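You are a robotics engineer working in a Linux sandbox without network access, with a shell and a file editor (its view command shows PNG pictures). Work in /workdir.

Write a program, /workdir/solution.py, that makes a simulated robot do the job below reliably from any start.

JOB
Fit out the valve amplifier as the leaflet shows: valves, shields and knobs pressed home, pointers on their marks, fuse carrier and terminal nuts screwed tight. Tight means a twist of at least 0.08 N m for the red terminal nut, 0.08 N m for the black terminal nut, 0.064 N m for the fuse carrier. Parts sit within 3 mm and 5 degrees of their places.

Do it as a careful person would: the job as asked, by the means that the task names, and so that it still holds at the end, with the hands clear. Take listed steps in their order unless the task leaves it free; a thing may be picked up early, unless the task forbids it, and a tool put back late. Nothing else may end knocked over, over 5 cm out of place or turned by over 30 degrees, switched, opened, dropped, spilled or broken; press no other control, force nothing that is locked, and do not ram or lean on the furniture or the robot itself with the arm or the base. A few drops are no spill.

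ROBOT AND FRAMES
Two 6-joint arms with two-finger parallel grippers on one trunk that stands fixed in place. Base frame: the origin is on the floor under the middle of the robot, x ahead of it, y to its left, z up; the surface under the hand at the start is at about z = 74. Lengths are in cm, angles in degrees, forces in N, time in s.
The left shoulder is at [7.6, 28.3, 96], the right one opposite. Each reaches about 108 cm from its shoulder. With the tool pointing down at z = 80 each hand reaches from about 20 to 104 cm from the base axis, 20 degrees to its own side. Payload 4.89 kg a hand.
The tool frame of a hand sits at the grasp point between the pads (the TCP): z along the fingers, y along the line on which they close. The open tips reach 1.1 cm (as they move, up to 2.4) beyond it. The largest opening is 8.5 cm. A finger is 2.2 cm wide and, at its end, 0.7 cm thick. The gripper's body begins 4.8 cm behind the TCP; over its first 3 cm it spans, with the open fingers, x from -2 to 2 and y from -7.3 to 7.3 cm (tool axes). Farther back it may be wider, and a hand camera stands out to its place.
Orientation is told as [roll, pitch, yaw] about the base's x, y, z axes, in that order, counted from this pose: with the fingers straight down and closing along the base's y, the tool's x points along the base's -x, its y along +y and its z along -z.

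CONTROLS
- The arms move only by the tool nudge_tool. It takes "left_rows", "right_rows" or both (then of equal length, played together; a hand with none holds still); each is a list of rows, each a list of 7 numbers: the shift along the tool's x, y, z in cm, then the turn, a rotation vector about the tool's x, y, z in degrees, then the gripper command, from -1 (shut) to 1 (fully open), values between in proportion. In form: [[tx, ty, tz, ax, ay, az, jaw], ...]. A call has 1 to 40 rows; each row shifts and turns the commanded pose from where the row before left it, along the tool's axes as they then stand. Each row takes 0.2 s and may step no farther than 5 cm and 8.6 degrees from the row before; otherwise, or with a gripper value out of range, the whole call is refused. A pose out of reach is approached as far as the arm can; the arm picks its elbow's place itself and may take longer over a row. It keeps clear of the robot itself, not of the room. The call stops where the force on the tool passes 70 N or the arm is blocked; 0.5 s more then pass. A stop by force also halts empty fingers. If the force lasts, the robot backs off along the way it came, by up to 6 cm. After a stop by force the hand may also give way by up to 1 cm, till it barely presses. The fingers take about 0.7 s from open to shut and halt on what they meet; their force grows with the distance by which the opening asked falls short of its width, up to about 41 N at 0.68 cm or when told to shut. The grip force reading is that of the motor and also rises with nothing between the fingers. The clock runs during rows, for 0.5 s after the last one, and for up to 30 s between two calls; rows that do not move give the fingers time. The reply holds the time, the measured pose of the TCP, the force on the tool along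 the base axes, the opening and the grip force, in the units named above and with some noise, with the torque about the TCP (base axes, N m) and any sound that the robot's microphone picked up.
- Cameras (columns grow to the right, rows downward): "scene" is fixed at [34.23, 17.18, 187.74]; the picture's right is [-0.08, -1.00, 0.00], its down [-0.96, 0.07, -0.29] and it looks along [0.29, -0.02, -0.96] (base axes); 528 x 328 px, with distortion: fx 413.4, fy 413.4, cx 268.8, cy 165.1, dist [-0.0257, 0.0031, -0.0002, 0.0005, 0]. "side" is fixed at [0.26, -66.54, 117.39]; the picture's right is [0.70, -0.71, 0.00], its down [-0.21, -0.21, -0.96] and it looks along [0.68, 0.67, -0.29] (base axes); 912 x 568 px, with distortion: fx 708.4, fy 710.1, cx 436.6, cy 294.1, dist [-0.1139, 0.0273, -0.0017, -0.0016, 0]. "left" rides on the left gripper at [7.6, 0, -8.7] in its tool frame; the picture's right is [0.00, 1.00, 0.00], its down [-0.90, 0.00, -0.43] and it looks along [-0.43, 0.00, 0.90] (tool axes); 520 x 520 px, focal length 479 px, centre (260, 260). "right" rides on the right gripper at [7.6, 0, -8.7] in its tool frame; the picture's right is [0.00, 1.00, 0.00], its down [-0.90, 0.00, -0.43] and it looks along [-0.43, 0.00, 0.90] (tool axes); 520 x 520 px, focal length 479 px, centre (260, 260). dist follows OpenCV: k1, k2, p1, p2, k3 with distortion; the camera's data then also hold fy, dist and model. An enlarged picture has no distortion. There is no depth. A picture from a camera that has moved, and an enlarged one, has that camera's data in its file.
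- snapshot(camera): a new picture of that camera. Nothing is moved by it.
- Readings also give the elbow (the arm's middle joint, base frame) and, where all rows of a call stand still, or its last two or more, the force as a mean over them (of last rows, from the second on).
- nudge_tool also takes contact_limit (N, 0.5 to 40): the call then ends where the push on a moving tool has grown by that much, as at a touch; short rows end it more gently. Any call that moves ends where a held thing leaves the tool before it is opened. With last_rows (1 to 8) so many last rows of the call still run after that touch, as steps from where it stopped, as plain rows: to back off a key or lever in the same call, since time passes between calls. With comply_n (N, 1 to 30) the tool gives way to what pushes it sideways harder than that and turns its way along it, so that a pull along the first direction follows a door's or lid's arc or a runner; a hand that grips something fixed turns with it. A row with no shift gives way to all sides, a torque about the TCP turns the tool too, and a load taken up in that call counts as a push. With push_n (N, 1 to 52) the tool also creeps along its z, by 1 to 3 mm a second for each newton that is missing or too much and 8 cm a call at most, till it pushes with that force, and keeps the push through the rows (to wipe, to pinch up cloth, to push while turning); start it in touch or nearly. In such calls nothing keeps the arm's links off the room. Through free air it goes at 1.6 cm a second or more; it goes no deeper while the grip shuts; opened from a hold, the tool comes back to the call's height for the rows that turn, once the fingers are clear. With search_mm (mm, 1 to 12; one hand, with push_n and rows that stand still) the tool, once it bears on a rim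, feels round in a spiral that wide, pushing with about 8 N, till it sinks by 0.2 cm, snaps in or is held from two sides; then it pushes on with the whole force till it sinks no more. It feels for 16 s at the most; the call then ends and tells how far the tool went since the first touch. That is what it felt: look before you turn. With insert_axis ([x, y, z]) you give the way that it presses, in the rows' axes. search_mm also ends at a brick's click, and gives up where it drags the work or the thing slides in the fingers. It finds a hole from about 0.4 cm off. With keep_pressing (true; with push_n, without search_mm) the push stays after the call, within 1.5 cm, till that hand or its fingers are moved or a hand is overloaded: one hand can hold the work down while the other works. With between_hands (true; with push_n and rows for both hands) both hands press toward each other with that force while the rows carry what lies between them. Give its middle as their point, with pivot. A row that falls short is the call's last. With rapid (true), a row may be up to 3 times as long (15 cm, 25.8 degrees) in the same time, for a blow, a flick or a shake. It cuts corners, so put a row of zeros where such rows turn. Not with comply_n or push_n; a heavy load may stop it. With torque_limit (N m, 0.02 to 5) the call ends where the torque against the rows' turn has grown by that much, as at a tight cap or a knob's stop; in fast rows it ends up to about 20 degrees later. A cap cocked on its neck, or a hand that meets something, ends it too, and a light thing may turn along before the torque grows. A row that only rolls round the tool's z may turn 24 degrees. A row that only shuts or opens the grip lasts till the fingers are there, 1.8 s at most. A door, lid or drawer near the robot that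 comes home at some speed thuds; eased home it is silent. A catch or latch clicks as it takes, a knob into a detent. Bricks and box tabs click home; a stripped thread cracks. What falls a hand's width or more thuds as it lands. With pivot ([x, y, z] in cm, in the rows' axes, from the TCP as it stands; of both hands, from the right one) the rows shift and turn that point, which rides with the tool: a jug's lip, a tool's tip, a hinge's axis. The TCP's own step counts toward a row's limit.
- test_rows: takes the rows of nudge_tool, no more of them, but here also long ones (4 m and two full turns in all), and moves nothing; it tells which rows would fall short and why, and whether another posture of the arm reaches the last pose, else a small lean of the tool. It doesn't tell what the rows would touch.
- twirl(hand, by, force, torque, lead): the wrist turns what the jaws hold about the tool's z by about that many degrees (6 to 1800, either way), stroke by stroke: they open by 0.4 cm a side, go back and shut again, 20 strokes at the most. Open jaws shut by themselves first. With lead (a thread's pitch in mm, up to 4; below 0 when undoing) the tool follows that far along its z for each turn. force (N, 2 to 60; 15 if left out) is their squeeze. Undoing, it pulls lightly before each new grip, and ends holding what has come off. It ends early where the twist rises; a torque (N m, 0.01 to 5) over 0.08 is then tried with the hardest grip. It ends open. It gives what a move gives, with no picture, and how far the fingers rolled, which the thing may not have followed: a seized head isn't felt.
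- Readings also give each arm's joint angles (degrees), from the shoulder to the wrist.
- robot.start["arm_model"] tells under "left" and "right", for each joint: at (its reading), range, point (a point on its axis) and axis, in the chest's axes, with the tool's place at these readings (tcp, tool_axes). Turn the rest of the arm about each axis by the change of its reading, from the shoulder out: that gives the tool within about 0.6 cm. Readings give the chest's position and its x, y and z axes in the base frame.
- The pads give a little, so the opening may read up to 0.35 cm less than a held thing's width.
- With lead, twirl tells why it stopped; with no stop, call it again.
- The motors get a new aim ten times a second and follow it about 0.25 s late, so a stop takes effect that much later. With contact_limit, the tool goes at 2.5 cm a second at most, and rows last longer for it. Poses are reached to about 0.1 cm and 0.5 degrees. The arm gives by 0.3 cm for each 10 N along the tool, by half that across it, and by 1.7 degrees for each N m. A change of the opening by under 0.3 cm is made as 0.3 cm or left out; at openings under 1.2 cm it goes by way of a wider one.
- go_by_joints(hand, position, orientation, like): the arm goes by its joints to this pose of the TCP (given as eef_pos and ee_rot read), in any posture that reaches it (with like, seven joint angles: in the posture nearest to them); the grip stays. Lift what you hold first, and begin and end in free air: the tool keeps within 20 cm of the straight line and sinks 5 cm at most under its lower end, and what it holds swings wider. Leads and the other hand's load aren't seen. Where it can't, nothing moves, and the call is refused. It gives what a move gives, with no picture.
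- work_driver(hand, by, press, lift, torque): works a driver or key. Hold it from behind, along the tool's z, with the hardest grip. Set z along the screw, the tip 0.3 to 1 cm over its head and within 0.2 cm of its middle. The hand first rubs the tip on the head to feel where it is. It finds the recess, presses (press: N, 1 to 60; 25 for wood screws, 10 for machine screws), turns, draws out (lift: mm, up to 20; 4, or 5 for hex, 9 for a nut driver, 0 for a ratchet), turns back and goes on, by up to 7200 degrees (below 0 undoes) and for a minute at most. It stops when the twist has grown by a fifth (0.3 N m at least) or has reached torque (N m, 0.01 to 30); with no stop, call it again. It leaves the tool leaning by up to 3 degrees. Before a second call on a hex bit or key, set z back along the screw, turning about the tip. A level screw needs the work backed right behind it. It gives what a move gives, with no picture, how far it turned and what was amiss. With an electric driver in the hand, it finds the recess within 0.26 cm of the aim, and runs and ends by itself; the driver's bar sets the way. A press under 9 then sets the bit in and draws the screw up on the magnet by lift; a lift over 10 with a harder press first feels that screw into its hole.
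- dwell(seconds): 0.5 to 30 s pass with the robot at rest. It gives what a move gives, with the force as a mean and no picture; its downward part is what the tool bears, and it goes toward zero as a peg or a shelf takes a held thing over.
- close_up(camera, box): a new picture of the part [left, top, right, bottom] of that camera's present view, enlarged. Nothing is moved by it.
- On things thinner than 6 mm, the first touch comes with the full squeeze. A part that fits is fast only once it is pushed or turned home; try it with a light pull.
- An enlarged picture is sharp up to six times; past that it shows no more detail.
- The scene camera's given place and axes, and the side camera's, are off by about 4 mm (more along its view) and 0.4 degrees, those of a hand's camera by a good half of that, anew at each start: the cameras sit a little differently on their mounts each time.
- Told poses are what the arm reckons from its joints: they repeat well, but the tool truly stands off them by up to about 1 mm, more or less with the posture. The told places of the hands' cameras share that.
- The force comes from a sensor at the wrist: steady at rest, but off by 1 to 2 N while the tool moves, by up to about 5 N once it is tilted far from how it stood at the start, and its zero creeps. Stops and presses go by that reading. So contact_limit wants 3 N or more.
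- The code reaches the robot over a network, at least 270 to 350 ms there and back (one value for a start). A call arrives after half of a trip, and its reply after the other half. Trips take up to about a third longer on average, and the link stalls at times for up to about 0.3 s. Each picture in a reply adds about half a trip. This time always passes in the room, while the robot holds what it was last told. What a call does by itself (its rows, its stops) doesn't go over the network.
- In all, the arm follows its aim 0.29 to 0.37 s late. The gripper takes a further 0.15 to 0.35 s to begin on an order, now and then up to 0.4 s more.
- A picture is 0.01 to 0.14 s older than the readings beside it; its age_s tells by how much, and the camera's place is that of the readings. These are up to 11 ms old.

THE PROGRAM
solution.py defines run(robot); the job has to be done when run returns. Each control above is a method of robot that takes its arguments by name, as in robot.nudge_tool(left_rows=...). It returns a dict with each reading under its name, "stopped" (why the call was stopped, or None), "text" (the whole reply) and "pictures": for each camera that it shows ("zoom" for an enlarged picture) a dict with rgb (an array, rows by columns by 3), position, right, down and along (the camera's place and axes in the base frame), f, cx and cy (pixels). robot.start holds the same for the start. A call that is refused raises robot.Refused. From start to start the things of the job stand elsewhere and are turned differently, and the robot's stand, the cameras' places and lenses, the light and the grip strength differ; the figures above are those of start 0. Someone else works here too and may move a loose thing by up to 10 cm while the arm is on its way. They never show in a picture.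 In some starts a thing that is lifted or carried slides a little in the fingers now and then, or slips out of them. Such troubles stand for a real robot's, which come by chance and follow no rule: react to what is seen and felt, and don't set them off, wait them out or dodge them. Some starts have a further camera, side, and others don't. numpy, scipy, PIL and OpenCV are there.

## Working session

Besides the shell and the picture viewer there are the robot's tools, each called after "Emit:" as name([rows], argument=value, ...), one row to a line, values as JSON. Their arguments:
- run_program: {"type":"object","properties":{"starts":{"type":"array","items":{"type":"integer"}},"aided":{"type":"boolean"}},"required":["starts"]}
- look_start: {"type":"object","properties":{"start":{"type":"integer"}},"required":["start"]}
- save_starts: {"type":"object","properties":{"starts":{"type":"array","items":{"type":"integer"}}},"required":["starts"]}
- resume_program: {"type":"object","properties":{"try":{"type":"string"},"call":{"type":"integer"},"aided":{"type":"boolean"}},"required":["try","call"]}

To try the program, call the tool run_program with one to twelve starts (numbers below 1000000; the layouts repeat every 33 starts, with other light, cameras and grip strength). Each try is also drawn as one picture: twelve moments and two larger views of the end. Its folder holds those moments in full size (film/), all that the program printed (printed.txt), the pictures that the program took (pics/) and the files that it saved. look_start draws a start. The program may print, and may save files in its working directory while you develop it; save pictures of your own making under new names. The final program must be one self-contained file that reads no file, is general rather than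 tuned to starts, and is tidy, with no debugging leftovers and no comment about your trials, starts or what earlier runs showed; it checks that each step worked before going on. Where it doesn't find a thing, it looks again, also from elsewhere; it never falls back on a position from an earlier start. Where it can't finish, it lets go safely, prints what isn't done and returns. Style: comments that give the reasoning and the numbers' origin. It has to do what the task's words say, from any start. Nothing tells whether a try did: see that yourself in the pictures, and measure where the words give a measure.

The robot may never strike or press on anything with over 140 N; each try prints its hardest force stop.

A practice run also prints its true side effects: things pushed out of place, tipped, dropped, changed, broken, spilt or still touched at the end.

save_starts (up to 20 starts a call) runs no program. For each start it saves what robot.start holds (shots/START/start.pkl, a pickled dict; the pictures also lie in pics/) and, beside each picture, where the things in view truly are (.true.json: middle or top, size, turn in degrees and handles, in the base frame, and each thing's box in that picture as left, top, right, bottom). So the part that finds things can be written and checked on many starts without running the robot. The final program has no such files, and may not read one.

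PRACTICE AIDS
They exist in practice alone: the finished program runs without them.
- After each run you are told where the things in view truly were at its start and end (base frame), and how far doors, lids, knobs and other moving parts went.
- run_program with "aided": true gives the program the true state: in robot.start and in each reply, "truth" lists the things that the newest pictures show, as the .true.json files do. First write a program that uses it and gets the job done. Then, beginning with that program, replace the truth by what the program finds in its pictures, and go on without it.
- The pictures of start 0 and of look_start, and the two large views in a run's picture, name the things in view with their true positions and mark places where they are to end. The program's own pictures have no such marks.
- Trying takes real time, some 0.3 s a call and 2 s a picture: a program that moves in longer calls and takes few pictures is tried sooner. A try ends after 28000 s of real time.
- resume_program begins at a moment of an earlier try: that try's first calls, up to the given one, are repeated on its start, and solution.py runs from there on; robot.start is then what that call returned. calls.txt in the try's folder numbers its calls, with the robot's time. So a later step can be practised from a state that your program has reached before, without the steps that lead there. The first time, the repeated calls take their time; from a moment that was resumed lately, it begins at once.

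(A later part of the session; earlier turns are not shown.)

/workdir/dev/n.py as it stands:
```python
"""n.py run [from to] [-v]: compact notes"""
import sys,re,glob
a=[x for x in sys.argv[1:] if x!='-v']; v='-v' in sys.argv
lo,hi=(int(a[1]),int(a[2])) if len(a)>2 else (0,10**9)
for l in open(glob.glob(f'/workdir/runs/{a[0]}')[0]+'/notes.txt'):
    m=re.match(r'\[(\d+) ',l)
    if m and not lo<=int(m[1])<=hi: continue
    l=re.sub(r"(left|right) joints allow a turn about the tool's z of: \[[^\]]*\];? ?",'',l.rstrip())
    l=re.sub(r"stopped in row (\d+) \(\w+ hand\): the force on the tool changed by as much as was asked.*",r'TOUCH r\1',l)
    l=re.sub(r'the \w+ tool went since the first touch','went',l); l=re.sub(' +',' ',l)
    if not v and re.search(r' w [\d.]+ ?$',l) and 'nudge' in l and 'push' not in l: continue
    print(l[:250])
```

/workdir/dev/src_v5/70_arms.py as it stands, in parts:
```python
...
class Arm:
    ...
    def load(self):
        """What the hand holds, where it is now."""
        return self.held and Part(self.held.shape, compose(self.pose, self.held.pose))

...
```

```bash
cd /workdir && grep -E "TROUBLE|DRAG|SKIPPED|STRAIGHT|TURNED|way_out|in_the_way|hardest" runs/023_*/notes.txt | cut -c1-220; grep -n -i "force" runs/023_start220/notes.txt | cut -c1-300; ls runs/023_start230 runs/023_start230/film; grep -n "==" runs/023_start230/notes.txt
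```

```text
runs/023_start206/notes.txt:[45 t112] TROUBLE the red terminal nut is no longer where it was
runs/023_start214/notes.txt:[85 t550]   way_out left 2.4 by [-1.46  0.98  0.  ] rolls True
runs/023_start220/notes.txt:[149 t791] TROUBLE the pointer knob has slipped out of the fingers
runs/023_start220/notes.txt:[310 t1241]     . nudge r {'push_n': 30} [70.62 -0.64 84.07] F [ -1.7  -4.4 -14.7] w 2.72 the right tool went since the first touch: [-0.05, 0.0, -1.96]; heard: snap; stops so far: 1, the hard
runs/023_start220/notes.txt:[311 t1243]     . nudge r  [70.63 -0.59 84.39] F [ 3.3  1.1 -0.4] w 3.4 heard: pop; stops so far: 1, the hardest at 105 N
runs/023_start220/notes.txt:[312 t1245]     . nudge r  [70.71 -0.64 89.32] F [ 2.8  1.2 -0.5] w 3.4 stops so far: 1, the hardest at 105 N
runs/023_start220/notes.txt:[314 t1248]     . nudge r  [70.73 -0.64 90.26] F [3.8 1.5 0. ] w 3.4 stops so far: 1, the hardest at 105 N
runs/023_start220/notes.txt:[315 t1253]     . nudge r  [ 33.2  -58.15 104.  ] F [ 0.7 -0.5  0.3] w 3.4 stops so far: 1, the hardest at 105 N
runs/023_start220/notes.txt:[316 t1258]     . nudge l  [89.48 28.94 85.99] F [-0.3 -0.5  0.5] w 3.91 stops so far: 1, the hardest at 105 N
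runs/023_start220/notes.txt:[318 t1262]     . nudge l  [89.9  20.8  85.33] F [-0.4  0.3  5.6] w 8.53 stops so far: 1, the hardest at 105 N
runs/023_start220/notes.txt:[320 t1273]     . nudge l  [90.36 27.35 91.73] F [ 1.  -1.5 -0.7] w 5.3 stops so far: 1, the hardest at 105 N
runs/023_start220/notes.txt:[321 t1275]     . nudge l  [90.34 27.48 83.94] F [ 1.3 -1.4  0.2] w 5.3 stops so far: 1, the hardest at 105 N
runs/023_start220/notes.txt:[322 t1277]     . nudge l  [90.42 27.53 82.99] F [ 1.  -1.7 -0.4] w 5.3 stops so far: 1, the hardest at 105 N
runs/023_start220/notes.txt:[324 t1282]     . nudge l  [90.49 27.44 78.08] F [ 0.3 -1.8  0.3] w 5.3 stops so far: 1, the hardest at 105 N
runs/023_start220/notes.txt:[325 t1284]     . nudge l  [90.49 27.45 78.11] F [ 0.7 -1.7  0.3] w 4.05 stops so far: 1, the hardest at 105 N
runs/023_start220/notes.txt:[326 t1286]     . nudge l  [90.43 27.48 82.98] F [ 1.2 -1.5 -1.1] w 4.05 stops so far: 1, the hardest at 105 N
runs/023_start220/notes.txt:[327 t1289]     . nudge l  [ 90.72  27.44 100.71] F [ 1.3 -1.1 -0.6] w 0.0 stops so far: 1, the hardest at 105 N; stopped in row 7 (left hand): the held thing left the tool; the commanded pose
runs/023_start220/notes.txt:[327 t1289] TROUBLE the rectifier valve has slipped out of the fingers
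runs/023_start220/notes.txt:[328 t1291]     . nudge l  [91.67 38.01 98.57] F [ 1.5 -2.8  0.5] w 0.0 stops so far: 1, the hardest at 105 N
runs/023_start220/notes.txt:[330 t1295]     . nudge l  [80.76 19.74 99.37] F [ 0.8 -2.4  2.3] w 8.53 stops so far: 1, the hardest at 105 N
runs/023_start220/notes.txt:[332 t1299]     . nudge l  [89.53  1.65 93.44] F [-0.8 -0.7  6.4] w 8.53 stops so far: 1, the hardest at 105 N
runs/023_start220/notes.txt:[334 t1306]     . nudge l  [92.41 33.9  84.54] F [ 0.5 -1.6  0.5] w 8.53 stops so far: 1, the hardest at 105 N
runs/023_start220/notes.txt:[336 t1310]     . nudge l  [95.11 27.98 85.51] F [-0.8 -0.3  2.1] w 8.53 stops so far: 1, the hardest at 105 N
runs/023_start220/notes.txt:[338 t1315]     . nudge l  [94.35 32.25 82.09] F [ 0.  -0.1  0.5] w 4.32 stops so far: 1, the hardest at 105 N
runs/023_start220/notes.txt:[340 t1320]     . nudge l  [94.35 32.22 77.01] F [0.1 0.  0.8] w 4.32 stops so far: 1, the hardest at 105 N
runs/023_start220/notes.txt:[341 t1322]     . nudge l  [94.35 32.22 77.03] F [-0.1  0.2  1.1] w 3.26 stops so far: 1, the hardest at 105 N
runs/023_start220/notes.txt:[342 t1324]     . nudge l  [94.33 32.26 82.03] F [0.5 0.  0. ] w 3.26 stops so far: 1, the hardest at 105 N
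runs/023_start220/notes.txt:[343 t1334]     . nudge l  [50.77 -0.06 92.73] F [ 0.2  0.5 -0.5] w 3.26 stops so far: 1, the hardest at 105 N
runs/023_start220/notes.txt:[344 t1336]     . nudge l  [46.7  -0.34 82.96] F [0.  0.7 0.3] w 3.26 stops so far: 1, the hardest at 105 N
runs/023_start220/notes.txt:[345 t1340]     . nudge l  [46.56 -0.26 78.1 ] F [-0.1  0.   0.3] w 3.26 stops so far: 1, the hardest at 105 N
runs/023_start220/notes.txt:[346 t1343]     . nudge l  [46.6  -0.3  77.31] F [0.4 0.5 1.9] w 3.26 stops so far: 1, the hardest at 105 N; stopped in row 10 (left hand): the force on the tool changed by as much as was aske
runs/023_start220/notes.txt:[347 t1345]     . nudge l  [46.6  -0.29 77.31] F [0.6 0.1 0.8] w 4.39 stops so far: 1, the hardest at 105 N
runs/023_start220/notes.txt:[348 t1347]     . nudge l  [46.64 -0.21 82.34] F [-0.4  0.4  0.1] w 4.39 stops so far: 1, the hardest at 105 N
runs/023_start220/notes.txt:[349 t1349]     . nudge l  [51.59  2.64 85.92] F [ 0.7  0.5 -0.5] w 4.39 stops so far: 1, the hardest at 105 N
runs/023_start220/notes.txt:[351 t1353]     . nudge l  [44.03 -4.94 82.62] F [-0.2 -0.8  7.8] w 8.53 stops so far: 1, the hardest at 105 N
runs/023_start220/notes.txt:[353 t1360]     . nudge l  [47.45  0.06 81.97] F [ 2.7  3.1 -0.6] w 4.32 stops so far: 1, the hardest at 105 N
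runs/023_start220/notes.txt:[355 t1365]     . nudge l  [47.44  0.02 76.99] F [ 2.5  3.2 -1. ] w 4.32 stops so far: 1, the hardest at 105 N
runs/023_start220/notes.txt:[356 t1368]     . nudge l  [47.45  0.02 77.  ] F [ 2.6  3.  -0.6] w 3.26 stops so far: 1, the hardest at 105 N
runs/023_start220/notes.txt:[357 t1370]     . nudge l  [47.39  0.09 81.94] F [ 2.4  3.3 -2.7] w 3.26 stops so far: 1, the hardest at 105 N
runs/023_start220/notes.txt:[358 t1376]     . nudge l  [76.85 12.2  89.99] F [ 2.1 -1.4 -0.9] w 3.23 stops so far: 1, the hardest at 105 N
runs/023_start220/notes.txt:[359 t1378]     . nudge l  [76.86 12.08 86.05] F [ 2.  -1.6 -1.5] w 3.23 stops so far: 1, the hardest at 105 N
runs/023_start220/notes.txt:[361 t1385]     . nudge r  [ 70.92  10.44 107.72] F [-0.6 -0.3  1.2] w 3.4 stops so far: 1, the hardest at 105 N
runs/023_start220/notes.txt:[363 t1392]     . nudge r  [ 33.1  -58.03 103.82] F [0.  0.3 0.2] w 3.4 stops so far: 1, the hardest at 105 N
runs/023_start220/notes.txt:[364 t1395]     . nudge l  [76.93 12.16 84.67] F [ 1.7 -1.8 -0.6] w 3.23 stops so far: 1, the hardest at 105 N; stopped in row 12 (left hand): the force on the tool changed by as much as was a
runs/023_start220/notes.txt:[365 t1398]     . nudge l {'push_n': 30} [76.92 12.19 83.6 ] F [-3.7 -1.8 30.1] w 3.23 heard: snap; stops so far: 1, the hardest at 105 N
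runs/023_start220/notes.txt:[366 t1399]     . nudge l  [76.92 12.19 83.6 ] F [ 0.  -1.2  9.2] w 3.23 stops so far: 1, the hardest at 105 N
runs/023_start220/notes.txt:[367 t1401]     . nudge l  [76.92 12.2  83.61] F [ 2.  -1.2 -0.5] w 4.32 stops so far: 1, the hardest at 105 N
runs/023_start220/notes.txt:[368 t1403]     . nudge l  [76.9  12.18 88.13] F [ 2.3 -1.4 -1.5] w 4.32 stops so far: 1, the hardest at 105 N
runs/023_start220/notes.txt:[370 t1406]     . nudge l  [76.94 12.1  93.11] F [ 2.6 -0.8 -1.2] w 4.32 stops so far: 1, the hardest at 105 N
runs/023_start220/notes.txt:[371 t1408]     . nudge l  [76.93 12.11 95.08] F [ 2.3 -1.2 -1.4] w 4.32 stops so far: 1, the hardest at 105 N
runs/023_start220/notes.txt:[372 t1412]     . nudge l  [84.85 39.37 85.59] F [ 0.7 -0.9  1. ] w 4.32 stops so far: 1, the hardest at 105 N
runs/023_start220/notes.txt:[374 t1416]     . nudge l  [85.   29.01 83.7 ] F [-0.9 -1.3  6.2] w 8.47 stops so far: 1, the hardest at 105 N
runs/023_start220/notes.txt:[376 t1427]     . nudge l  [88.71 39.14 83.04] F [ 1.5  1.2 -0.5] w 4.39 stops so far: 1, the hardest at 105 N
runs/023_start220/notes.txt:[378 t1432]     . nudge l  [88.76 39.15 78.07] F [ 1.6  1.5 -0.2] w 4.39 stops so far: 1, the hardest at 105 N
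runs/023_start220/notes.txt:[379 t1434]     . nudge l  [88.77 39.15 78.11] F [ 0.9  1.2 -1. ] w 3.26 stops so far: 1, the hardest at 105 N
runs/023_start220/notes.txt:[380 t1437]     . nudge l  [88.71 39.23 83.01] F [ 1.6  1.3 -1.7] w 3.26 stops so far: 1, the hardest at 105 N
runs/023_start220/notes.txt:[381 t1446]     . nudge l  [47.12 -0.39 82.58] F [-0.2 -0.7  1.6] w 3.26 stops so far: 1, the hardest at 105 N
runs/023_start220/notes.txt:[382 t1447]     . nudge l  [47.13 -0.4  82.6 ] F [-0.4 -0.6  1.6] w 3.26 stops so far: 1, the hardest at 105 N
runs/023_start220/notes.txt:[383 t1451]     . nudge l  [47.08 -0.3  78.07] F [-0.2 -0.7  1.5] w 3.26 stops so far: 1, the hardest at 105 N
runs/023_start220/notes.txt:[384 t1454]     . nudge l  [46.99 -0.22 77.32] F [ 0.  -0.2  2.6] w 3.26 stops so far: 1, the hardest at 105 N; stopped in row 10 (left hand): the force on the tool changed by as much as was a
runs/023_start220/notes.txt:[385 t1456]     . nudge l  [46.99 -0.23 77.32] F [-0.1 -0.1  1.9] w 4.32 stops so far: 1, the hardest at 105 N
runs/023_start220/notes.txt:[386 t1458]     . nudge l  [46.99 -0.23 82.35] F [-0.4 -0.2  1.9] w 4.32 stops so far: 1, the hardest at 105 N
runs/023_start220/notes.txt:[387 t1462]     . nudge l  [84.42 22.66 84.69] F [ 0.3 -2.1  1.6] w 4.32 stops so far: 1, the hardest at 105 N
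runs/023_start220/notes.txt:[389 t1470]     . nudge l  [86.81 16.67 86.25] F [-0.1 -0.9  1.5] w 8.53 stops so far: 1, the hardest at 105 N
runs/023_start220/notes.txt:[391 t1475]     . nudge l  [89.24 19.87 83.31] F [ 3.5 -0.2 -1.3] w 3.54 stops so far: 1, the hardest at 105 N
runs/023_start220/notes.txt:[392 t1477]     . nudge l  [89.24 19.88 82.29] F [ 3.2 -0.7 -1. ] w 3.54 stops so far: 1, the hardest at 105 N
runs/023_start220/notes.txt:[394 t1482]     . nudge l  [89.21 19.97 77.34] F [ 4.1 -1.7 -1.4] w 3.54 stops so far: 1, the hardest at 105 N
runs/023_start220/notes.txt:[395 t1484]     . nudge l  [89.21 19.98 77.33] F [ 3.9 -1.7 -1.2] w 2.89 stops so far: 1, the hardest at 105 N
runs/023_start220/notes.txt:[396 t1486]     . nudge l  [89.24 19.99 82.25] F [ 3.7 -1.2 -1.8] w 2.89 stops so far: 1, the hardest at 105 N
runs/023_start220/notes.txt:[397 t1488]     . nudge l  [89.26 19.97 84.26] F [ 4.  -0.8 -2.5] w 2.89 stops so far: 1, the hardest at 105 N
runs/023_start220/notes.txt:[398 t1494]     . nudge l  [76.83  3.11 89.48] F [-0.5  0.6  3.9] w 2.89 stops so far: 1, the hardest at 105 N
runs/023_start220/notes.txt:[399 t1496]     . nudge l  [76.95  3.06 88.4 ] F [0.1 0.9 3.7] w 2.89 stops so far: 1, the hardest at 105 N
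runs/023_start220/notes.txt:[401 t1501]     . nudge l  [77.01  3.17 86.86] F [0.1 1.3 5. ] w 2.89 stops so far: 1, the hardest at 105 N; stopped in row 14 (left hand): the force on the tool changed by as much as was aske
runs/023_start220/notes.txt:[402 t1503]     . nudge l {'push_n': 30} [76.98  3.15 86.01] F [-5.5  4.9 29.3] w 2.89 heard: snap; stops so far: 1, the hardest at 105 N
runs/023_start220/notes.txt:[403 t1505]     . nudge l  [77.    3.15 86.02] F [-1.9  2.1 12. ] w 2.89 stops so far: 1, the hardest at 105 N
runs/023_start220/notes.txt:[404 t1507]     . nudge l  [77.    3.15 86.02] F [-0.3  0.5  4.1] w 3.54 stops so far: 1, the hardest at 105 N
runs/023_start220/notes.txt:[405 t1509]     . nudge l  [76.98  3.18 90.62] F [-0.6  0.7  3.8] w 3.54 stops so far: 1, the hardest at 105 N
runs/023_start220/notes.txt:[407 t1512]     . nudge l  [76.99  3.14 95.65] F [-0.1  1.2  3.6] w 3.54 stops so far: 1, the hardest at 105 N
runs/023_start220/notes.txt:[408 t1515]     . nudge l  [47.77 -3.22 84.71] F [0.4 0.6 3.9] w 3.54 stops so far: 1, the hardest at 105 N
runs/023_start220/notes.txt:[410 t1520]     . nudge l  [55.57  5.14 83.47] F [ 2.9  1.9 -2.5] w 8.53 stops so far: 1, the hardest at 105 N
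runs/023_start220/notes.txt:[412 t1524]     . nudge l  [51.36  1.59 81.72] F [ 3.1  3.6 -1.5] w 4.05 stops so far: 1, the hardest at 105 N
runs/023_start220/notes.txt:[414 t1529]     . nudge l  [51.32  1.63 76.73] F [ 2.6  3.1 -0.3] w 4.05 stops so far: 1, the hardest at 105 N
runs/023_start220/notes.txt:[415 t1531]     . nudge l  [51.33  1.63 76.73] F [ 3.   3.1 -0.2] w 2.89 stops so far: 1, the hardest at 105 N
runs/023_start220/notes.txt:[416 t1534]     . nudge l  [51.33  1.61 81.8 ] F [ 2.9  4.1 -2.4] w 2.89 stops so far: 1, the hardest at 105 N
runs/023_start220/notes.txt:[417 t1540]     . nudge l  [76.68 -2.93 89.53] F [-0.7  0.   6.4] w 2.89 stops so far: 1, the hardest at 105 N
runs/023_start220/notes.txt:[418 t1542]     . nudge l  [76.52 -3.07 88.41] F [-0.3 -0.1  5.8] w 2.89 stops so far: 1, the hardest at 105 N
runs/023_start220/notes.txt:[420 t1546]     . nudge l  [76.73 -2.91 86.89] F [0.3 0.1 7.3] w 2.89 stops so far: 1, the hardest at 105 N; stopped in row 15 (left hand): the force on the tool changed by as much as was aske
runs/023_start220/notes.txt:[421 t1549]     . nudge l {'push_n': 30} [76.73 -2.94 86.02] F [-4.3  4.6 29.4] w 2.89 heard: snap; stops so far: 1, the hardest at 105 N
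runs/023_start220/notes.txt:[422 t1550]     . nudge l  [76.73 -2.94 86.02] F [-1.5  1.  11.7] w 2.89 stops so far: 1, the hardest at 105 N
runs/023_start220/notes.txt:[423 t1552]     . nudge l  [76.73 -2.94 86.02] F [-0.6 -0.1  6.2] w 4.01 stops so far: 1, the hardest at 105 N
runs/023_start220/notes.txt:[424 t1555]     . nudge l  [76.8  -2.86 90.78] F [-0.3  0.   5.6] w 4.01 stops so far: 1, the hardest at 105 N
runs/023_start220/notes.txt:[426 t1558]     . nudge l  [76.82 -2.9  95.73] F [-0.4 -0.1  5.2] w 4.01 stops so far: 1, the hardest at 105 N
runs/023_start220/notes.txt:[427 t1564]     . nudge l  [ 33.18  58.06 104.03] F [0.8 1.  0.6] w 4.01 stops so far: 1, the hardest at 105 N
runs/023_start220/notes.txt:[428 t1568]     . nudge r  [ 86.05 -39.14  85.02] F [1.2 0.2 0.1] w 3.4 stops so far: 1, the hardest at 105 N
runs/023_start220/notes.txt:[430 t1573]     . nudge r  [ 85.44 -27.82  83.54] F [-1.4 -1.5  2.3] w 8.53 stops so far: 1, the hardest at 105 N
runs/023_start220/notes.txt:[432 t1582]     . nudge r  [ 89.01 -37.59  82.7 ] F [1.1 1.2 0.2] w 4.01 stops so far: 1, the hardest at 105 N
runs/023_start220/notes.txt:[434 t1587]     . nudge r  [ 89.58 -37.5   77.65] F [ 2.   0.7 -0.3] w 4.01 stops so far: 1, the hardest at 105 N
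runs/023_start220/notes.txt:[435 t1589]     . nudge r  [ 89.63 -37.5   77.67] F [3.  1.1 0.2] w 2.89 stops so far: 1, the hardest at 105 N
runs/023_start220/notes.txt:[436 t1591]     . nudge r  [ 89.06 -37.51  82.73] F [ 1.4  1.6 -1.7] w 2.86 stops so far: 1, the hardest at 105 N
runs/023_start220/notes.txt:[437 t1598]     . nudge r  [76.72 -9.42 91.42] F [ 2.7  0.8 -0.3] w 2.86 stops so far: 1, the hardest at 105 N
runs/023_start220/notes.txt:[438 t1600]     . nudge r  [76.72 -9.39 90.55] F [ 3.   0.9 -0.6] w 2.86 stops so far: 1, the hardest at 105 N
runs/023_start220/notes.txt:[440 t1606]     . nudge l  [ 74.35  -5.4  107.82] F [ 0.  -0.8  2.1] w 4.01 stops so far: 1, the hardest at 105 N
runs/023_start220/notes.txt:[442 t1613]     . nudge l  [ 33.32  58.25 104.01] F [0.3 0.2 1. ] w 4.01 stops so far: 1, the hardest at 105 N
runs/023_start220/notes.txt:[443 t1617]     . nudge r  [76.83 -9.34 89.01] F [3.3 2.  0.9] w 2.86 stops so far: 1, the hardest at 105 N; stopped in row 14 (right hand): the force on the tool changed by as much as was ask
runs/023_start220/notes.txt:[444 t1620]     . nudge r {'push_n': 30} [76.84 -9.38 88.1 ] F [-1.4  0.  29.6] w 2.79 heard: snap; stops so far: 1, the hardest at 105 N
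runs/023_start220/notes.txt:[445 t1621]     . nudge r  [76.85 -9.37 88.11] F [ 0.4  0.  10.4] w 2.79 stops so far: 1, the hardest at 105 N
runs/023_start220/notes.txt:[446 t1623]     . nudge r  [76.85 -9.37 88.1 ] F [ 2.5  1.2 -0.3] w 3.94 stops so far: 1, the hardest at 105 N
runs/023_start220/notes.txt:[447 t1625]     . nudge r  [76.89 -9.28 92.62] F [2.8 0.6 0. ] w 3.94 stops so far: 1, the hardest at 105 N
runs/023_start220/notes.txt:[449 t1628]     . nudge r  [76.89 -9.3  93.62] F [ 3.1  1.5 -1. ] w 3.94 stops so far: 1, the hardest at 105 N
runs/023_start220/notes.txt:[450 t1632]     . nudge r  [ 88.71 -40.71  86.18] F [0.2 0.2 0.8] w 3.94 stops so far: 1, the hardest at 105 N
runs/023_start220/notes.txt:[452 t1637]     . nudge r  [ 80.71 -34.24  83.23] F [-1.3 -1.9  1.6] w 8.53 stops so far: 1, the hardest at 105 N
runs/023_start220/notes.txt:[454 t1642]     . nudge r  [ 87.19 -41.11  82.52] F [-0.7 -0.4  2. ] w 4.32 stops so far: 1, the hardest at 105 N
runs/023_start220/notes.txt:[456 t1647]     . nudge r  [ 87.25 -41.02  77.56] F [-0.8 -0.5  2. ] w 4.32 stops so far: 1, the hardest at 105 N
runs/023_start220/notes.txt:[457 t1649]     . nudge r  [ 87.24 -41.02  77.56] F [-0.9 -0.4  2. ] w 3.23 stops so far: 1, the hardest at 105 N
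runs/023_start220/notes.txt:[458 t1651]     . nudge r  [ 87.3 -41.1  82.6] F [-0.4 -0.4  0.9] w 3.23 stops so far: 1, the hardest at 105 N
runs/023_start220/notes.txt:[459 t1656]     . nudge r  [ 76.8  -15.04  86.45] F [ 2.3  1.4 -0.3] w 3.23 stops so far: 1, the hardest at 105 N
runs/023_start220/notes.txt:[460 t1658]     . nudge r  [ 76.8  -15.17  85.38] F [ 2.8  1.5 -0.1] w 3.23 stops so far: 1, the hardest at 105 N
runs/023_start220/notes.txt:[462 t1665]     . nudge l  [ 66.27 -11.94 105.18] F [-0.2 -2.4  3.5] w 4.01 stops so far: 1, the hardest at 105 N
runs/023_start220/notes.txt:[464 t1672]     . nudge l  [ 33.17  57.96 104.31] F [0.7 0.6 1.1] w 4.01 stops so far: 1, the hardest at 105 N
runs/023_start220/notes.txt:[465 t1676]     . nudge r  [ 76.96 -14.96  83.89] F [3.1 1.6 1.4] w 3.23 stops so far: 1, the hardest at 105 N; stopped in row 15 (right hand): the force on the tool changed by as much as was 
runs/023_start220/notes.txt:[466 t1679]     . nudge r {'push_n': 30} [ 76.91 -15.    83.5 ] F [-3.1  2.9 30. ] w 3.23 stops so far: 1, the hardest at 105 N
runs/023_start220/notes.txt:[467 t1680]     . nudge r  [ 76.91 -14.98  83.5 ] F [ 1.3  3.1 10.7] w 3.23 stops so far: 1, the hardest at 105 N
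runs/023_start220/notes.txt:[468 t1683]     . nudge r  [ 76.94 -14.97  83.57] F [ 2.6  1.9 -0.4] w 4.39 stops so far: 1, the hardest at 105 N
runs/023_start220/notes.txt:[469 t1685]     . nudge r  [ 76.99 -14.94  88.06] F [ 2.9  0.9 -0.8] w 4.39 stops so far: 1, the hardest at 105 N
runs/023_start220/notes.txt:[471 t1688]     . nudge r  [ 76.97 -14.93  94.  ] F [ 2.9  1.3 -1.1] w 4.39 stops so far: 1, the hardest at 105 N
runs/023_start220/notes.txt:[472 t1692]     . nudge r  [ 77.07 -14.24  98.29] F [ 1.   0.4 -0.3] w 4.39 stops so far: 1, the hardest at 105 N
runs/023_start220/notes.txt:[473 t1694]     . nudge r  [ 77.07 -14.24  98.29] F [ 1.   0.2 -0.2] w 0.0 stops so far: 1, the hardest at 105 N
runs/023_start220/notes.txt:[475 t1700]     . nudge r  [ 77.25 -14.1   92.74] F [0.5 1.1 1. ] w 0.0 stops so far: 1, the hardest at 105 N
runs/023_start220/notes.txt:[476 t1703]     . nudge r {'push_n': 24.5} [ 77.35 -14.1   92.14] F [-2.8  0.5 25.1] w 0.0 heard: snap; stops so far: 1, the hardest at 105 N
runs/023_start220/notes.txt:[477 t1705]     . nudge r {'push_n': 49} [ 77.39 -14.07  92.13] F [-7.2 -0.9 49.2] w 0.0 stops so far: 1, the hardest at 105 N
runs/023_start220/notes.txt:[478 t1707]     . nudge r  [ 77.32 -14.08  92.14] F [-1.4  0.6 19.5] w 0.0 stops so far: 1, the hardest at 105 N
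runs/023_start220/notes.txt:[479 t1709]     . nudge r  [ 77.27 -14.1   96.13] F [0.2 0.7 0. ] w 0.0 stops so far: 1, the hardest at 105 N
runs/023_start220/notes.txt:[481 t1712]     . nudge r  [ 74.04 -12.52  95.26] F [ 0.  -0.5  1.1] w 0.0 stops so far: 1, the hardest at 105 N
runs/023_start220/notes.txt:[483 t1715]     . nudge r  [ 68.59 -11.56  90.32] F [-0.7 -0.7  1.2] w 8.53 stops so far: 1, the hardest at 105 N
runs/023_start220/notes.txt:[485 t1718]     . nudge r  [68.7  -6.15 90.35] F [-1.2 -0.6  1.1] w 8.53 stops so far: 1, the hardest at 105 N
runs/023_start220/notes.txt:[487 t1721]     . nudge r  [68.22 -2.89 90.94] F [0.1 0.1 0.9] w 8.53 stops so far: 1, the hardest at 105 N
runs/023_start220/notes.txt:[489 t1727]     . nudge r  [ 33.03 -58.08 103.81] F [0.5 0.6 0.3] w 8.53 stops so far: 1, the hardest at 105 N
runs/023_start222/notes.txt:[234 t1041] TROUBLE the valve shield has slipped out of the fingers
runs/023_start224/notes.txt:[440 t1638] STRAIGHTENED
runs/023_start226/notes.txt:[46 t120] TROUBLE the red terminal nut is no longer where it was
13:[53 t142]     . nudge r  [84.74 -9.01 84.3 ] F [0.  0.8 1.4] w 1.97 stopped in row 16 (right hand): the force on the tool changed by as much as was asked; the commanded pose now lies on the row's line, as far along as the tool got
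27:[74 t367]     . nudge r  [ 84.78 -15.02  84.31] F [0.3 0.4 1.5] w 1.87 stopped in row 15 (right hand): the force on the tool changed by as much as was asked; the commanded pose now lies on the row's line, as far along as the tool got
41:[97 t604]     . nudge l  [69.38 11.15 83.75] F [-0.1 -3.   7.8] w 1.73 stopped in row 20 (left hand): the force on the tool changed by as much as was asked; the commanded pose now lies on the row's line, as far along as the tool got
60:[133 t752]     . nudge r  [ 71.38 -15.21  83.28] F [-0.2  0.3  2.1] w 2.45 stopped in row 18 (right hand): the force on the tool changed by as much as was asked; the commanded pose now lies on the row's line, as far along as the tool got
81:[178 t870]     . nudge l  [71.35 -9.84 83.22] F [0.5 0.3 1.3] w 2.45 stopped in row 16 (left hand): the force on the tool changed by as much as was asked; the commanded pose now lies on the row's line, as far along as the tool got
94:[206 t945]     . nudge l  [71.4  -4.39 83.69] F [0.2 0.4 1.8] w 2.48 stopped in row 17 (left hand): the force on the tool changed by as much as was asked; the commanded pose now lies on the row's line, as far along as the tool got
105:[228 t1000]     . nudge l  [71.25  6.8  84.61] F [-0.2 -0.2  0.6] w 2.04 stopped in row 11 (left hand): the force on the tool changed by as much as was asked; the commanded pose now lies on the row's line, as far along as the tool got
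116:[252 t1063]     . nudge r  [71.3   1.39 84.76] F [0.7 0.3 1.3] w 2.01 stopped in row 12 (right hand): the force on the tool changed by as much as was asked; the commanded pose now lies on the row's line, as far along as the tool got
127:[275 t1132]     . nudge l  [69.19  6.18 85.77] F [-0.4 -3.1  6.2] w 2.75 stopped in row 26 (left hand): the force on the tool changed by as much as was asked; the commanded pose now lies on the row's line, as far along as the tool got
142:[309 t1236]     . nudge r  [70.7  -0.59 86.04] F [3.4 2.  0.9] w 2.75 stopped in row 26 (right hand): the force on the tool changed by as much as was asked; the commanded pose now lies on the row's line, as far along as the tool got
143:[310 t1241]     . nudge r {'push_n': 30} [70.62 -0.64 84.07] F [ -1.7  -4.4 -14.7] w 2.72 the right tool went since the first touch: [-0.05, 0.0, -1.96]; heard: snap; stops so far: 1, the hardest at 105 N; stopped in row 8 (right hand): the force on the tool passed its limit at 105 N (the readin
181:[346 t1343]     . nudge l  [46.6  -0.3  77.31] F [0.4 0.5 1.9] w 3.26 stops so far: 1, the hardest at 105 N; stopped in row 10 (left hand): the force on the tool changed by as much as was asked; the commanded pose now lies on the row's line, as far along as the tool got
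200:[364 t1395]     . nudge l  [76.93 12.16 84.67] F [ 1.7 -1.8 -0.6] w 3.23 stops so far: 1, the hardest at 105 N; stopped in row 12 (left hand): the force on the tool changed by as much as was asked; the commanded pose now lies on the row's line, as far along as the tool got
222:[384 t1454]     . nudge l  [46.99 -0.22 77.32] F [ 0.  -0.2  2.6] w 3.26 stops so far: 1, the hardest at 105 N; stopped in row 10 (left hand): the force on the tool changed by as much as was asked; the commanded pose now lies on the row's line, as far along as the tool got
241:[401 t1501]     . nudge l  [77.01  3.17 86.86] F [0.1 1.3 5. ] w 2.89 stops so far: 1, the hardest at 105 N; stopped in row 14 (left hand): the force on the tool changed by as much as was asked; the commanded pose now lies on the row's line, as far along as the tool got
263:[420 t1546]     . nudge l  [76.73 -2.91 86.89] F [0.3 0.1 7.3] w 2.89 stops so far: 1, the hardest at 105 N; stopped in row 15 (left hand): the force on the tool changed by as much as was asked; the commanded pose now lies on the row's line, as far along as the tool got
288:[443 t1617]     . nudge r  [76.83 -9.34 89.01] F [3.3 2.  0.9] w 2.86 stops so far: 1, the hardest at 105 N; stopped in row 14 (right hand): the force on the tool changed by as much as was asked; the commanded pose now lies on the row's line, as far along as the tool got
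312:[465 t1676]     . nudge r  [ 76.96 -14.96  83.89] F [3.1 1.6 1.4] w 3.23 stops so far: 1, the hardest at 105 N; stopped in row 15 (right hand): the force on the tool changed by as much as was asked; the commanded pose now lies on the row's line, as far along as the tool got
runs/023_start230:
calls.txt
film
film.png
log.pkl
notes.txt
pics
printed.txt
solution.py
states.pkl

runs/023_start230/film:
00_0s.png
01_28s.png
02_59s.png
03_110s.png
04_209s.png
05_352s.png
06_554s.png
07_713s.png
08_888s.png
09_1097s.png
10_1369s.png
11_1684s.png
5:[38 t74] == 0 red terminal nut -> red post
19:[59 t327] == 1 black terminal nut -> black post
33:[78 t539] == 2 fuse carrier -> fuse holder
54:[122 t728] == 3 pointer knob -> volume shaft
65:[145 t791] == 4 pointer knob -> treble shaft
77:[171 t865] == 5 pointer knob -> bass shaft
88:[193 t922] == 6 small valve -> left preamp socket
99:[215 t976] == 7 small valve -> right preamp socket
110:[239 t1040] == 8 valve shield -> left preamp socket
121:[261 t1107] == 9 valve shield -> right preamp socket
140:[343 t1315] == 10 rectifier valve -> rectifier socket
151:[364 t1379] == 11 power valve -> power socket 1
162:[386 t1437] == 12 power valve -> power socket 2
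180:[424 t1546] == 13 power valve -> power socket 3
191:[446 t1607] == 14 power valve -> power socket 4
202:[468 t1666] == 15 pointer knob -> volume shaft
204:[471 t1673] == 16 pointer knob -> treble shaft
206:[473 t1676] == 17 pointer knob -> bass shaft
```

View /workdir/runs/023_start230/film.png

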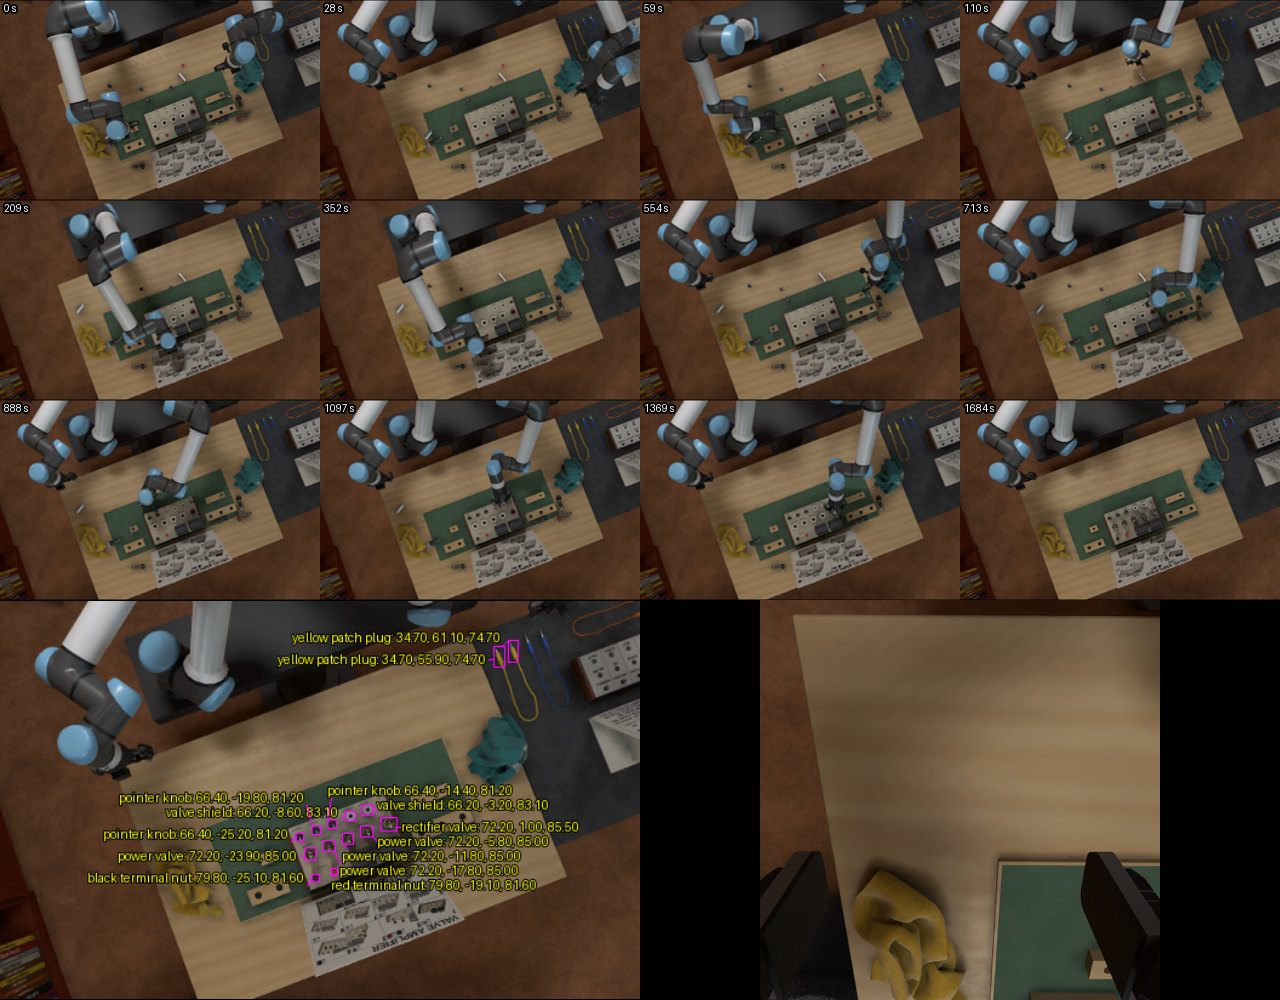

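```bash
cd /workdir && python dev/n.py 023_start220 296 316 -v | cut -c1-700; python - <<'E'
import pickle
L=pickle.load(open('/workdir/runs/023_start220/log.pkl','rb'))
for k in (308,309,310):
    print(k+1, L[k][0], {a:b for a,b in L[k][1].items() if 'rows' not in a}); print(L[k][2]['text'][:1500] if k>308 else '')
E
grep -l "pop" runs/*/notes.txt; grep -h -o "heard: [a-z ,]*" runs/0{15,16,17,18,23}*/notes.txt | sort | uniq -c
```

```text
[298 t1200] confirm [-0.04 -0.02 -0. ] 0.1 merit 0.54
[299 t1205] . nudge r [ 92.97 -25.91 77.25] F [0.5 0. 1.7] w 3.37
[300 t1207] take w 2.75 off -0.02 -0.00
[308 t1230] side 90 apart
[308 t1230] in_hand(2) foot [3.59 0.01 4.28] d [ 0.01 0.01 -0.02] turn [-0.1 0.5 0.1] edges [0.72, 0.82]
[309 t1236] . nudge r [70.7 -0.59 86.04] F [3.4 2. 0.9] w 2.75 TOUCH r26
[310 t1241] . nudge r {'push_n': 30} [70.62 -0.64 84.07] F [ -1.7 -4.4 -14.7] w 2.72 went: [-0.05, 0.0, -1.96]; heard: snap; stops so far: 1, the hardest at 105 N; stopped in row 8 (right hand): the force on the tool passed its limit at 105 N (the re
[311 t1243] . nudge r [70.63 -0.59 84.39] F [ 3.3 1.1 -0.4] w 3.4 heard: pop; stops so far: 1, the hardest at 105 N
[312 t1245] . nudge r [70.71 -0.64 89.32] F [ 2.8 1.2 -0.5] w 3.4 stops so far: 1, the hardest at 105 N
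[313 t1245] on_seat(1) [-0.01 0.03 0.04] tilt [0.1 0.3] yaw -0.0 edges 0.78 bare 0.15
[313 t1245] == 10 rectifier valve -> rectifier socket
[314 t1248] . nudge r [70.73 -0.64 90.26] F [3.8 1.5 0. ] w 3.4 stops so far: 1, the hardest at 105 N
[315 t1253] . nudge r [ 33.2 -58.15 104. ] F [ 0.7 -0.5 0.3] w 3.4 stops so far: 1, the hardest at 105 N
[316 t1258] . nudge l [89.48 28.94 85.99] F [-0.3 -0.5 0.5] w 3.91 stops so far: 1, the hardest at 105 N
309 nudge_tool {'contact_limit': 4.5}

310 nudge_tool {'push_n': 30, 'insert_axis': [0.8703556959398998, 0.004297151677478572, 0.49240481012316856], 'search_mm': 3}
t: 1240.8
left_eef_pos: [33.33, 58.07, 103.89]
left_ee_rot: [0.0, 0.2, -0.3]
left_ft_force: [1.6, 0.0, 1.1]
left_mean force: [0.23, 0.6, 0.93]
left_torque: [-0.01, 0.15, 0.01]
left_grip_width: 3.91
left_grasp_force: 0.1
left_joint angles: [-55.4, -28.1, 0.0, 126.0, 97.8, 90.1, -55.7]
left_elbow: [-4.8, 25.1, 133.51]
right_eef_pos: [70.62, -0.64, 84.07]
right_ee_rot: [1.6, -63.2, 71.9]
right_ft_force: [-1.7, -4.4, -14.7]
right_mean force: [2.73, 1.01, 12.17]
right_torque: [-0.86, 0.34, 0.56]
right_grip_width: 2.72
right_grasp_force: 45.4
right_joint angles: [7.0, 51.0, 0.0, 98.9, 188.0, 35.0, -45.5]
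right_elbow: [38.69, -37.31, 122.7]
right joints allow a turn about the tool's z of: [220.0, -130.0]
the right tool went since the first touch: [-0.05, 0.0, -1.96]
chest position: [0.04, -0.03, 95.99]
chest axes: [[1.0, 0.0001, -0.0002], [-0.0001, 1.0, 0.0001], [0.0002, -0.0001, 1.0]]
heard: snap
stops so far: 1, the hardest at 105 N
stopped in row 8 (right hand): the force on the tool passed its limit at 105 N (the readings are from after the stop); the commanded pose is now the measured one
311 nudge_tool {}
t: 1242.8
left_eef_pos: [33.31, 58.08, 103.89]
left_ee_rot: [0.0, 0.2, -0.3]
left_ft_force: [-0.2, 0.9, 0.7]
left_mean force: [-0.09, 0.89, 0.43]
left_torque: [-0.11, -0.03, 0.04]
left_grip_width: 3.91
left_grasp_force: 0.1
left_joint angles: [-55.4, -28.1, 0.0, 126.0, 97.8, 90.1, -55.7]
left_elbow: [-4.8, 25.1, 133.51]
right_eef_pos: [70.63, -0.59, 84.39]
right_ee_rot: [1.9, -64.2, 72.0]
right_ft_force: [3.3, 1.1, -0.4]
right_mean force: [3.28, 1.05, -0.37]
right_torque: [-0.06, 0.2, 0.4]
right_grip_width: 3.4
right_grasp_force: 0.0
right_joint angles: [6.8, 51.3, 0.0, 98.5, 188.4, 33.8, -45.2]
right_elbow: [38.9, -37.41, 122.61]
right joints allow a turn about the tool's z of: [220.0, -130.0]
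chest position: [0.02, -0.02, 95.99]
chest axes: [[1.0, 0.0, 0.0], [0.0, 1.0, 0.0], [0.0, 0.0, 1.0]]
heard: pop
stops so far: 1, the hardest at 105 N
runs/015_start34/notes.txt
runs/015_start51/notes.txt
runs/021_start115/notes.txt
runs/022_start110/notes.txt
runs/023_start220/notes.txt
      6 heard: pop
      1 heard: pop, pop
    466 heard: snap
      4 heard: thud
      1 heard: thud, thud, thudgrep: runs/016*/notes.txt: No such file or directory
```

```bash
cd /workdir && python dev/n.py 023_start230 78 122 | cut -c1-260; sed -n 1,30p dev/v.py; cd dev; python v.py 023_start230 363,385 66.2,2.2,82 14
```

```text
[78 t539] on_seat(1) [-0.01 -0. -0.03] tilt [ 0.5 -0. ] yaw -0.0 edges 0.77 bare 0.35
[78 t539] == 2 fuse carrier -> fuse holder
[83 t554] measured(2) 0.63 fuse carrier [71.07 26.3 75.73] ax[-0.62 -0.79 -0.01] moved 0.04 mark 0.50
[83 t554] plan left slant -90 lean 1 cost 0.9 w 1.77/2.87 straight False
[85 t559] confirm [ 0.02 -0. -0. ] 0.4 merit 0.75
[87 t566] take w 1.71 off 0.03 -0.00
[91 t582] . nudge l [48.7 -8.74 76.83] F [ 0.1 -0.3 0.5] w 1.71 TOUCH r10
[98 t600] measured(2) 0.64 fuse carrier [48.15 -8.87 74.81] ax[ 0.92 0.38 -0. ] moved 0.17 mark 0.50
[98 t600] plan left slant 60 lean 30 cost 2.1 w 1.77/2.87 straight True
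[101 t611] confirm [-0.06 -0.02 -0. ] 0.5 merit 0.61
[103 t618] take w 1.71 off -0.04 0.00
[110 t639] side 85 apart
[110 t639] in_hand(2) foot [1.88 0.01 3.41] d [0.05 0.01 0.02] turn [ 0.1 -0.4 -0.1] edges [0.72, 0.63]
[111 t644] . nudge l [64.26 2.69 83.9 ] F [ 0.4 4.5 -2.7] w 1.71 TOUCH r21
[114 t648] on_seat(1) [-0.01 -0. 0.33] tilt [-0.6 0.5] yaw -0.0 edges 0.86 bare 0.29
[119 t713] . twirl l {'by': 1800} [66.2 2.1 84.93] F [ 0.2 0.6 -0.5] w 2.74 fingers rolled: 716.0; strokes: 6; stopped: the twist at the wrist rose to the torque asked for
[120 t726] . twirl l {'by': 1800} [66.2 2.09 84.93] F [ 0. 0.4 -0.2] w 2.58 fingers rolled: 0.0; strokes: 2; stopped: the twist at the wrist rose to the torque asked for
[122 t728] on_seat(1) [-0. -0.01 -0. ] tilt [0. 0.4] yaw -0.0 edges 0.81 bare 0.42
[122 t728] == 3 pointer knob -> volume shaft
"""v.py run call[,call..] [x,y,z width]: the snapshots at these calls (optionally cropped round a point) -> view/a.png"""
from D import *
run=glob.glob('/workdir/runs/'+sys.argv[1])[0]; calls=list(map(int,sys.argv[2].split(',')))
log=pickle.load(open(run+'/log.pkl','rb')); files=sorted((f for f in glob.glob(run+'/pics/*.png') if '/000_' not in f),key=lambda f:int(os.path.basename(f).split('_')[0]))
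idx={}; k=0
for i,(c,a,r,*_) in enumerate(log):
    for name,p in r['pictures'].items(): idx[i+1]=(files[k],name,p); k+=1
ims=[]
for c in calls:
    c=max(i for i in idx if i<=c); f,h,p=idx[c]; p=dict(p); p['rgb']=cv2.imread(f)[...,::-1]; v=View(p,h); v.rgb=p['rgb']
    if len(sys.argv)>3:
        pt=place(v.tool,np.array([[0,0,2.5]]))[0] if sys.argv[3]=='tip' else np.array(list(map(float,sys.argv[3].split(','))))
        im=draw(v,[],crop=(pt,float(sys.argv[4])))
    else: im=draw(v,[],scale=0.8)
    cv2.putText(im,f'{c} {h}',(4,14),0,0.5,(0,255,255),1); ims.append(im)
n=min(3,len(ims)) if len(ims)!=4 else 2
while len(ims)%n: ims.append(0*ims[0])
cv2.imwrite('/workdir/view/'+os.environ.get('O','a')+'.png',np.vstack([np.hstack(ims[i:i+n]) for i in range(0,len(ims),n)]))
```

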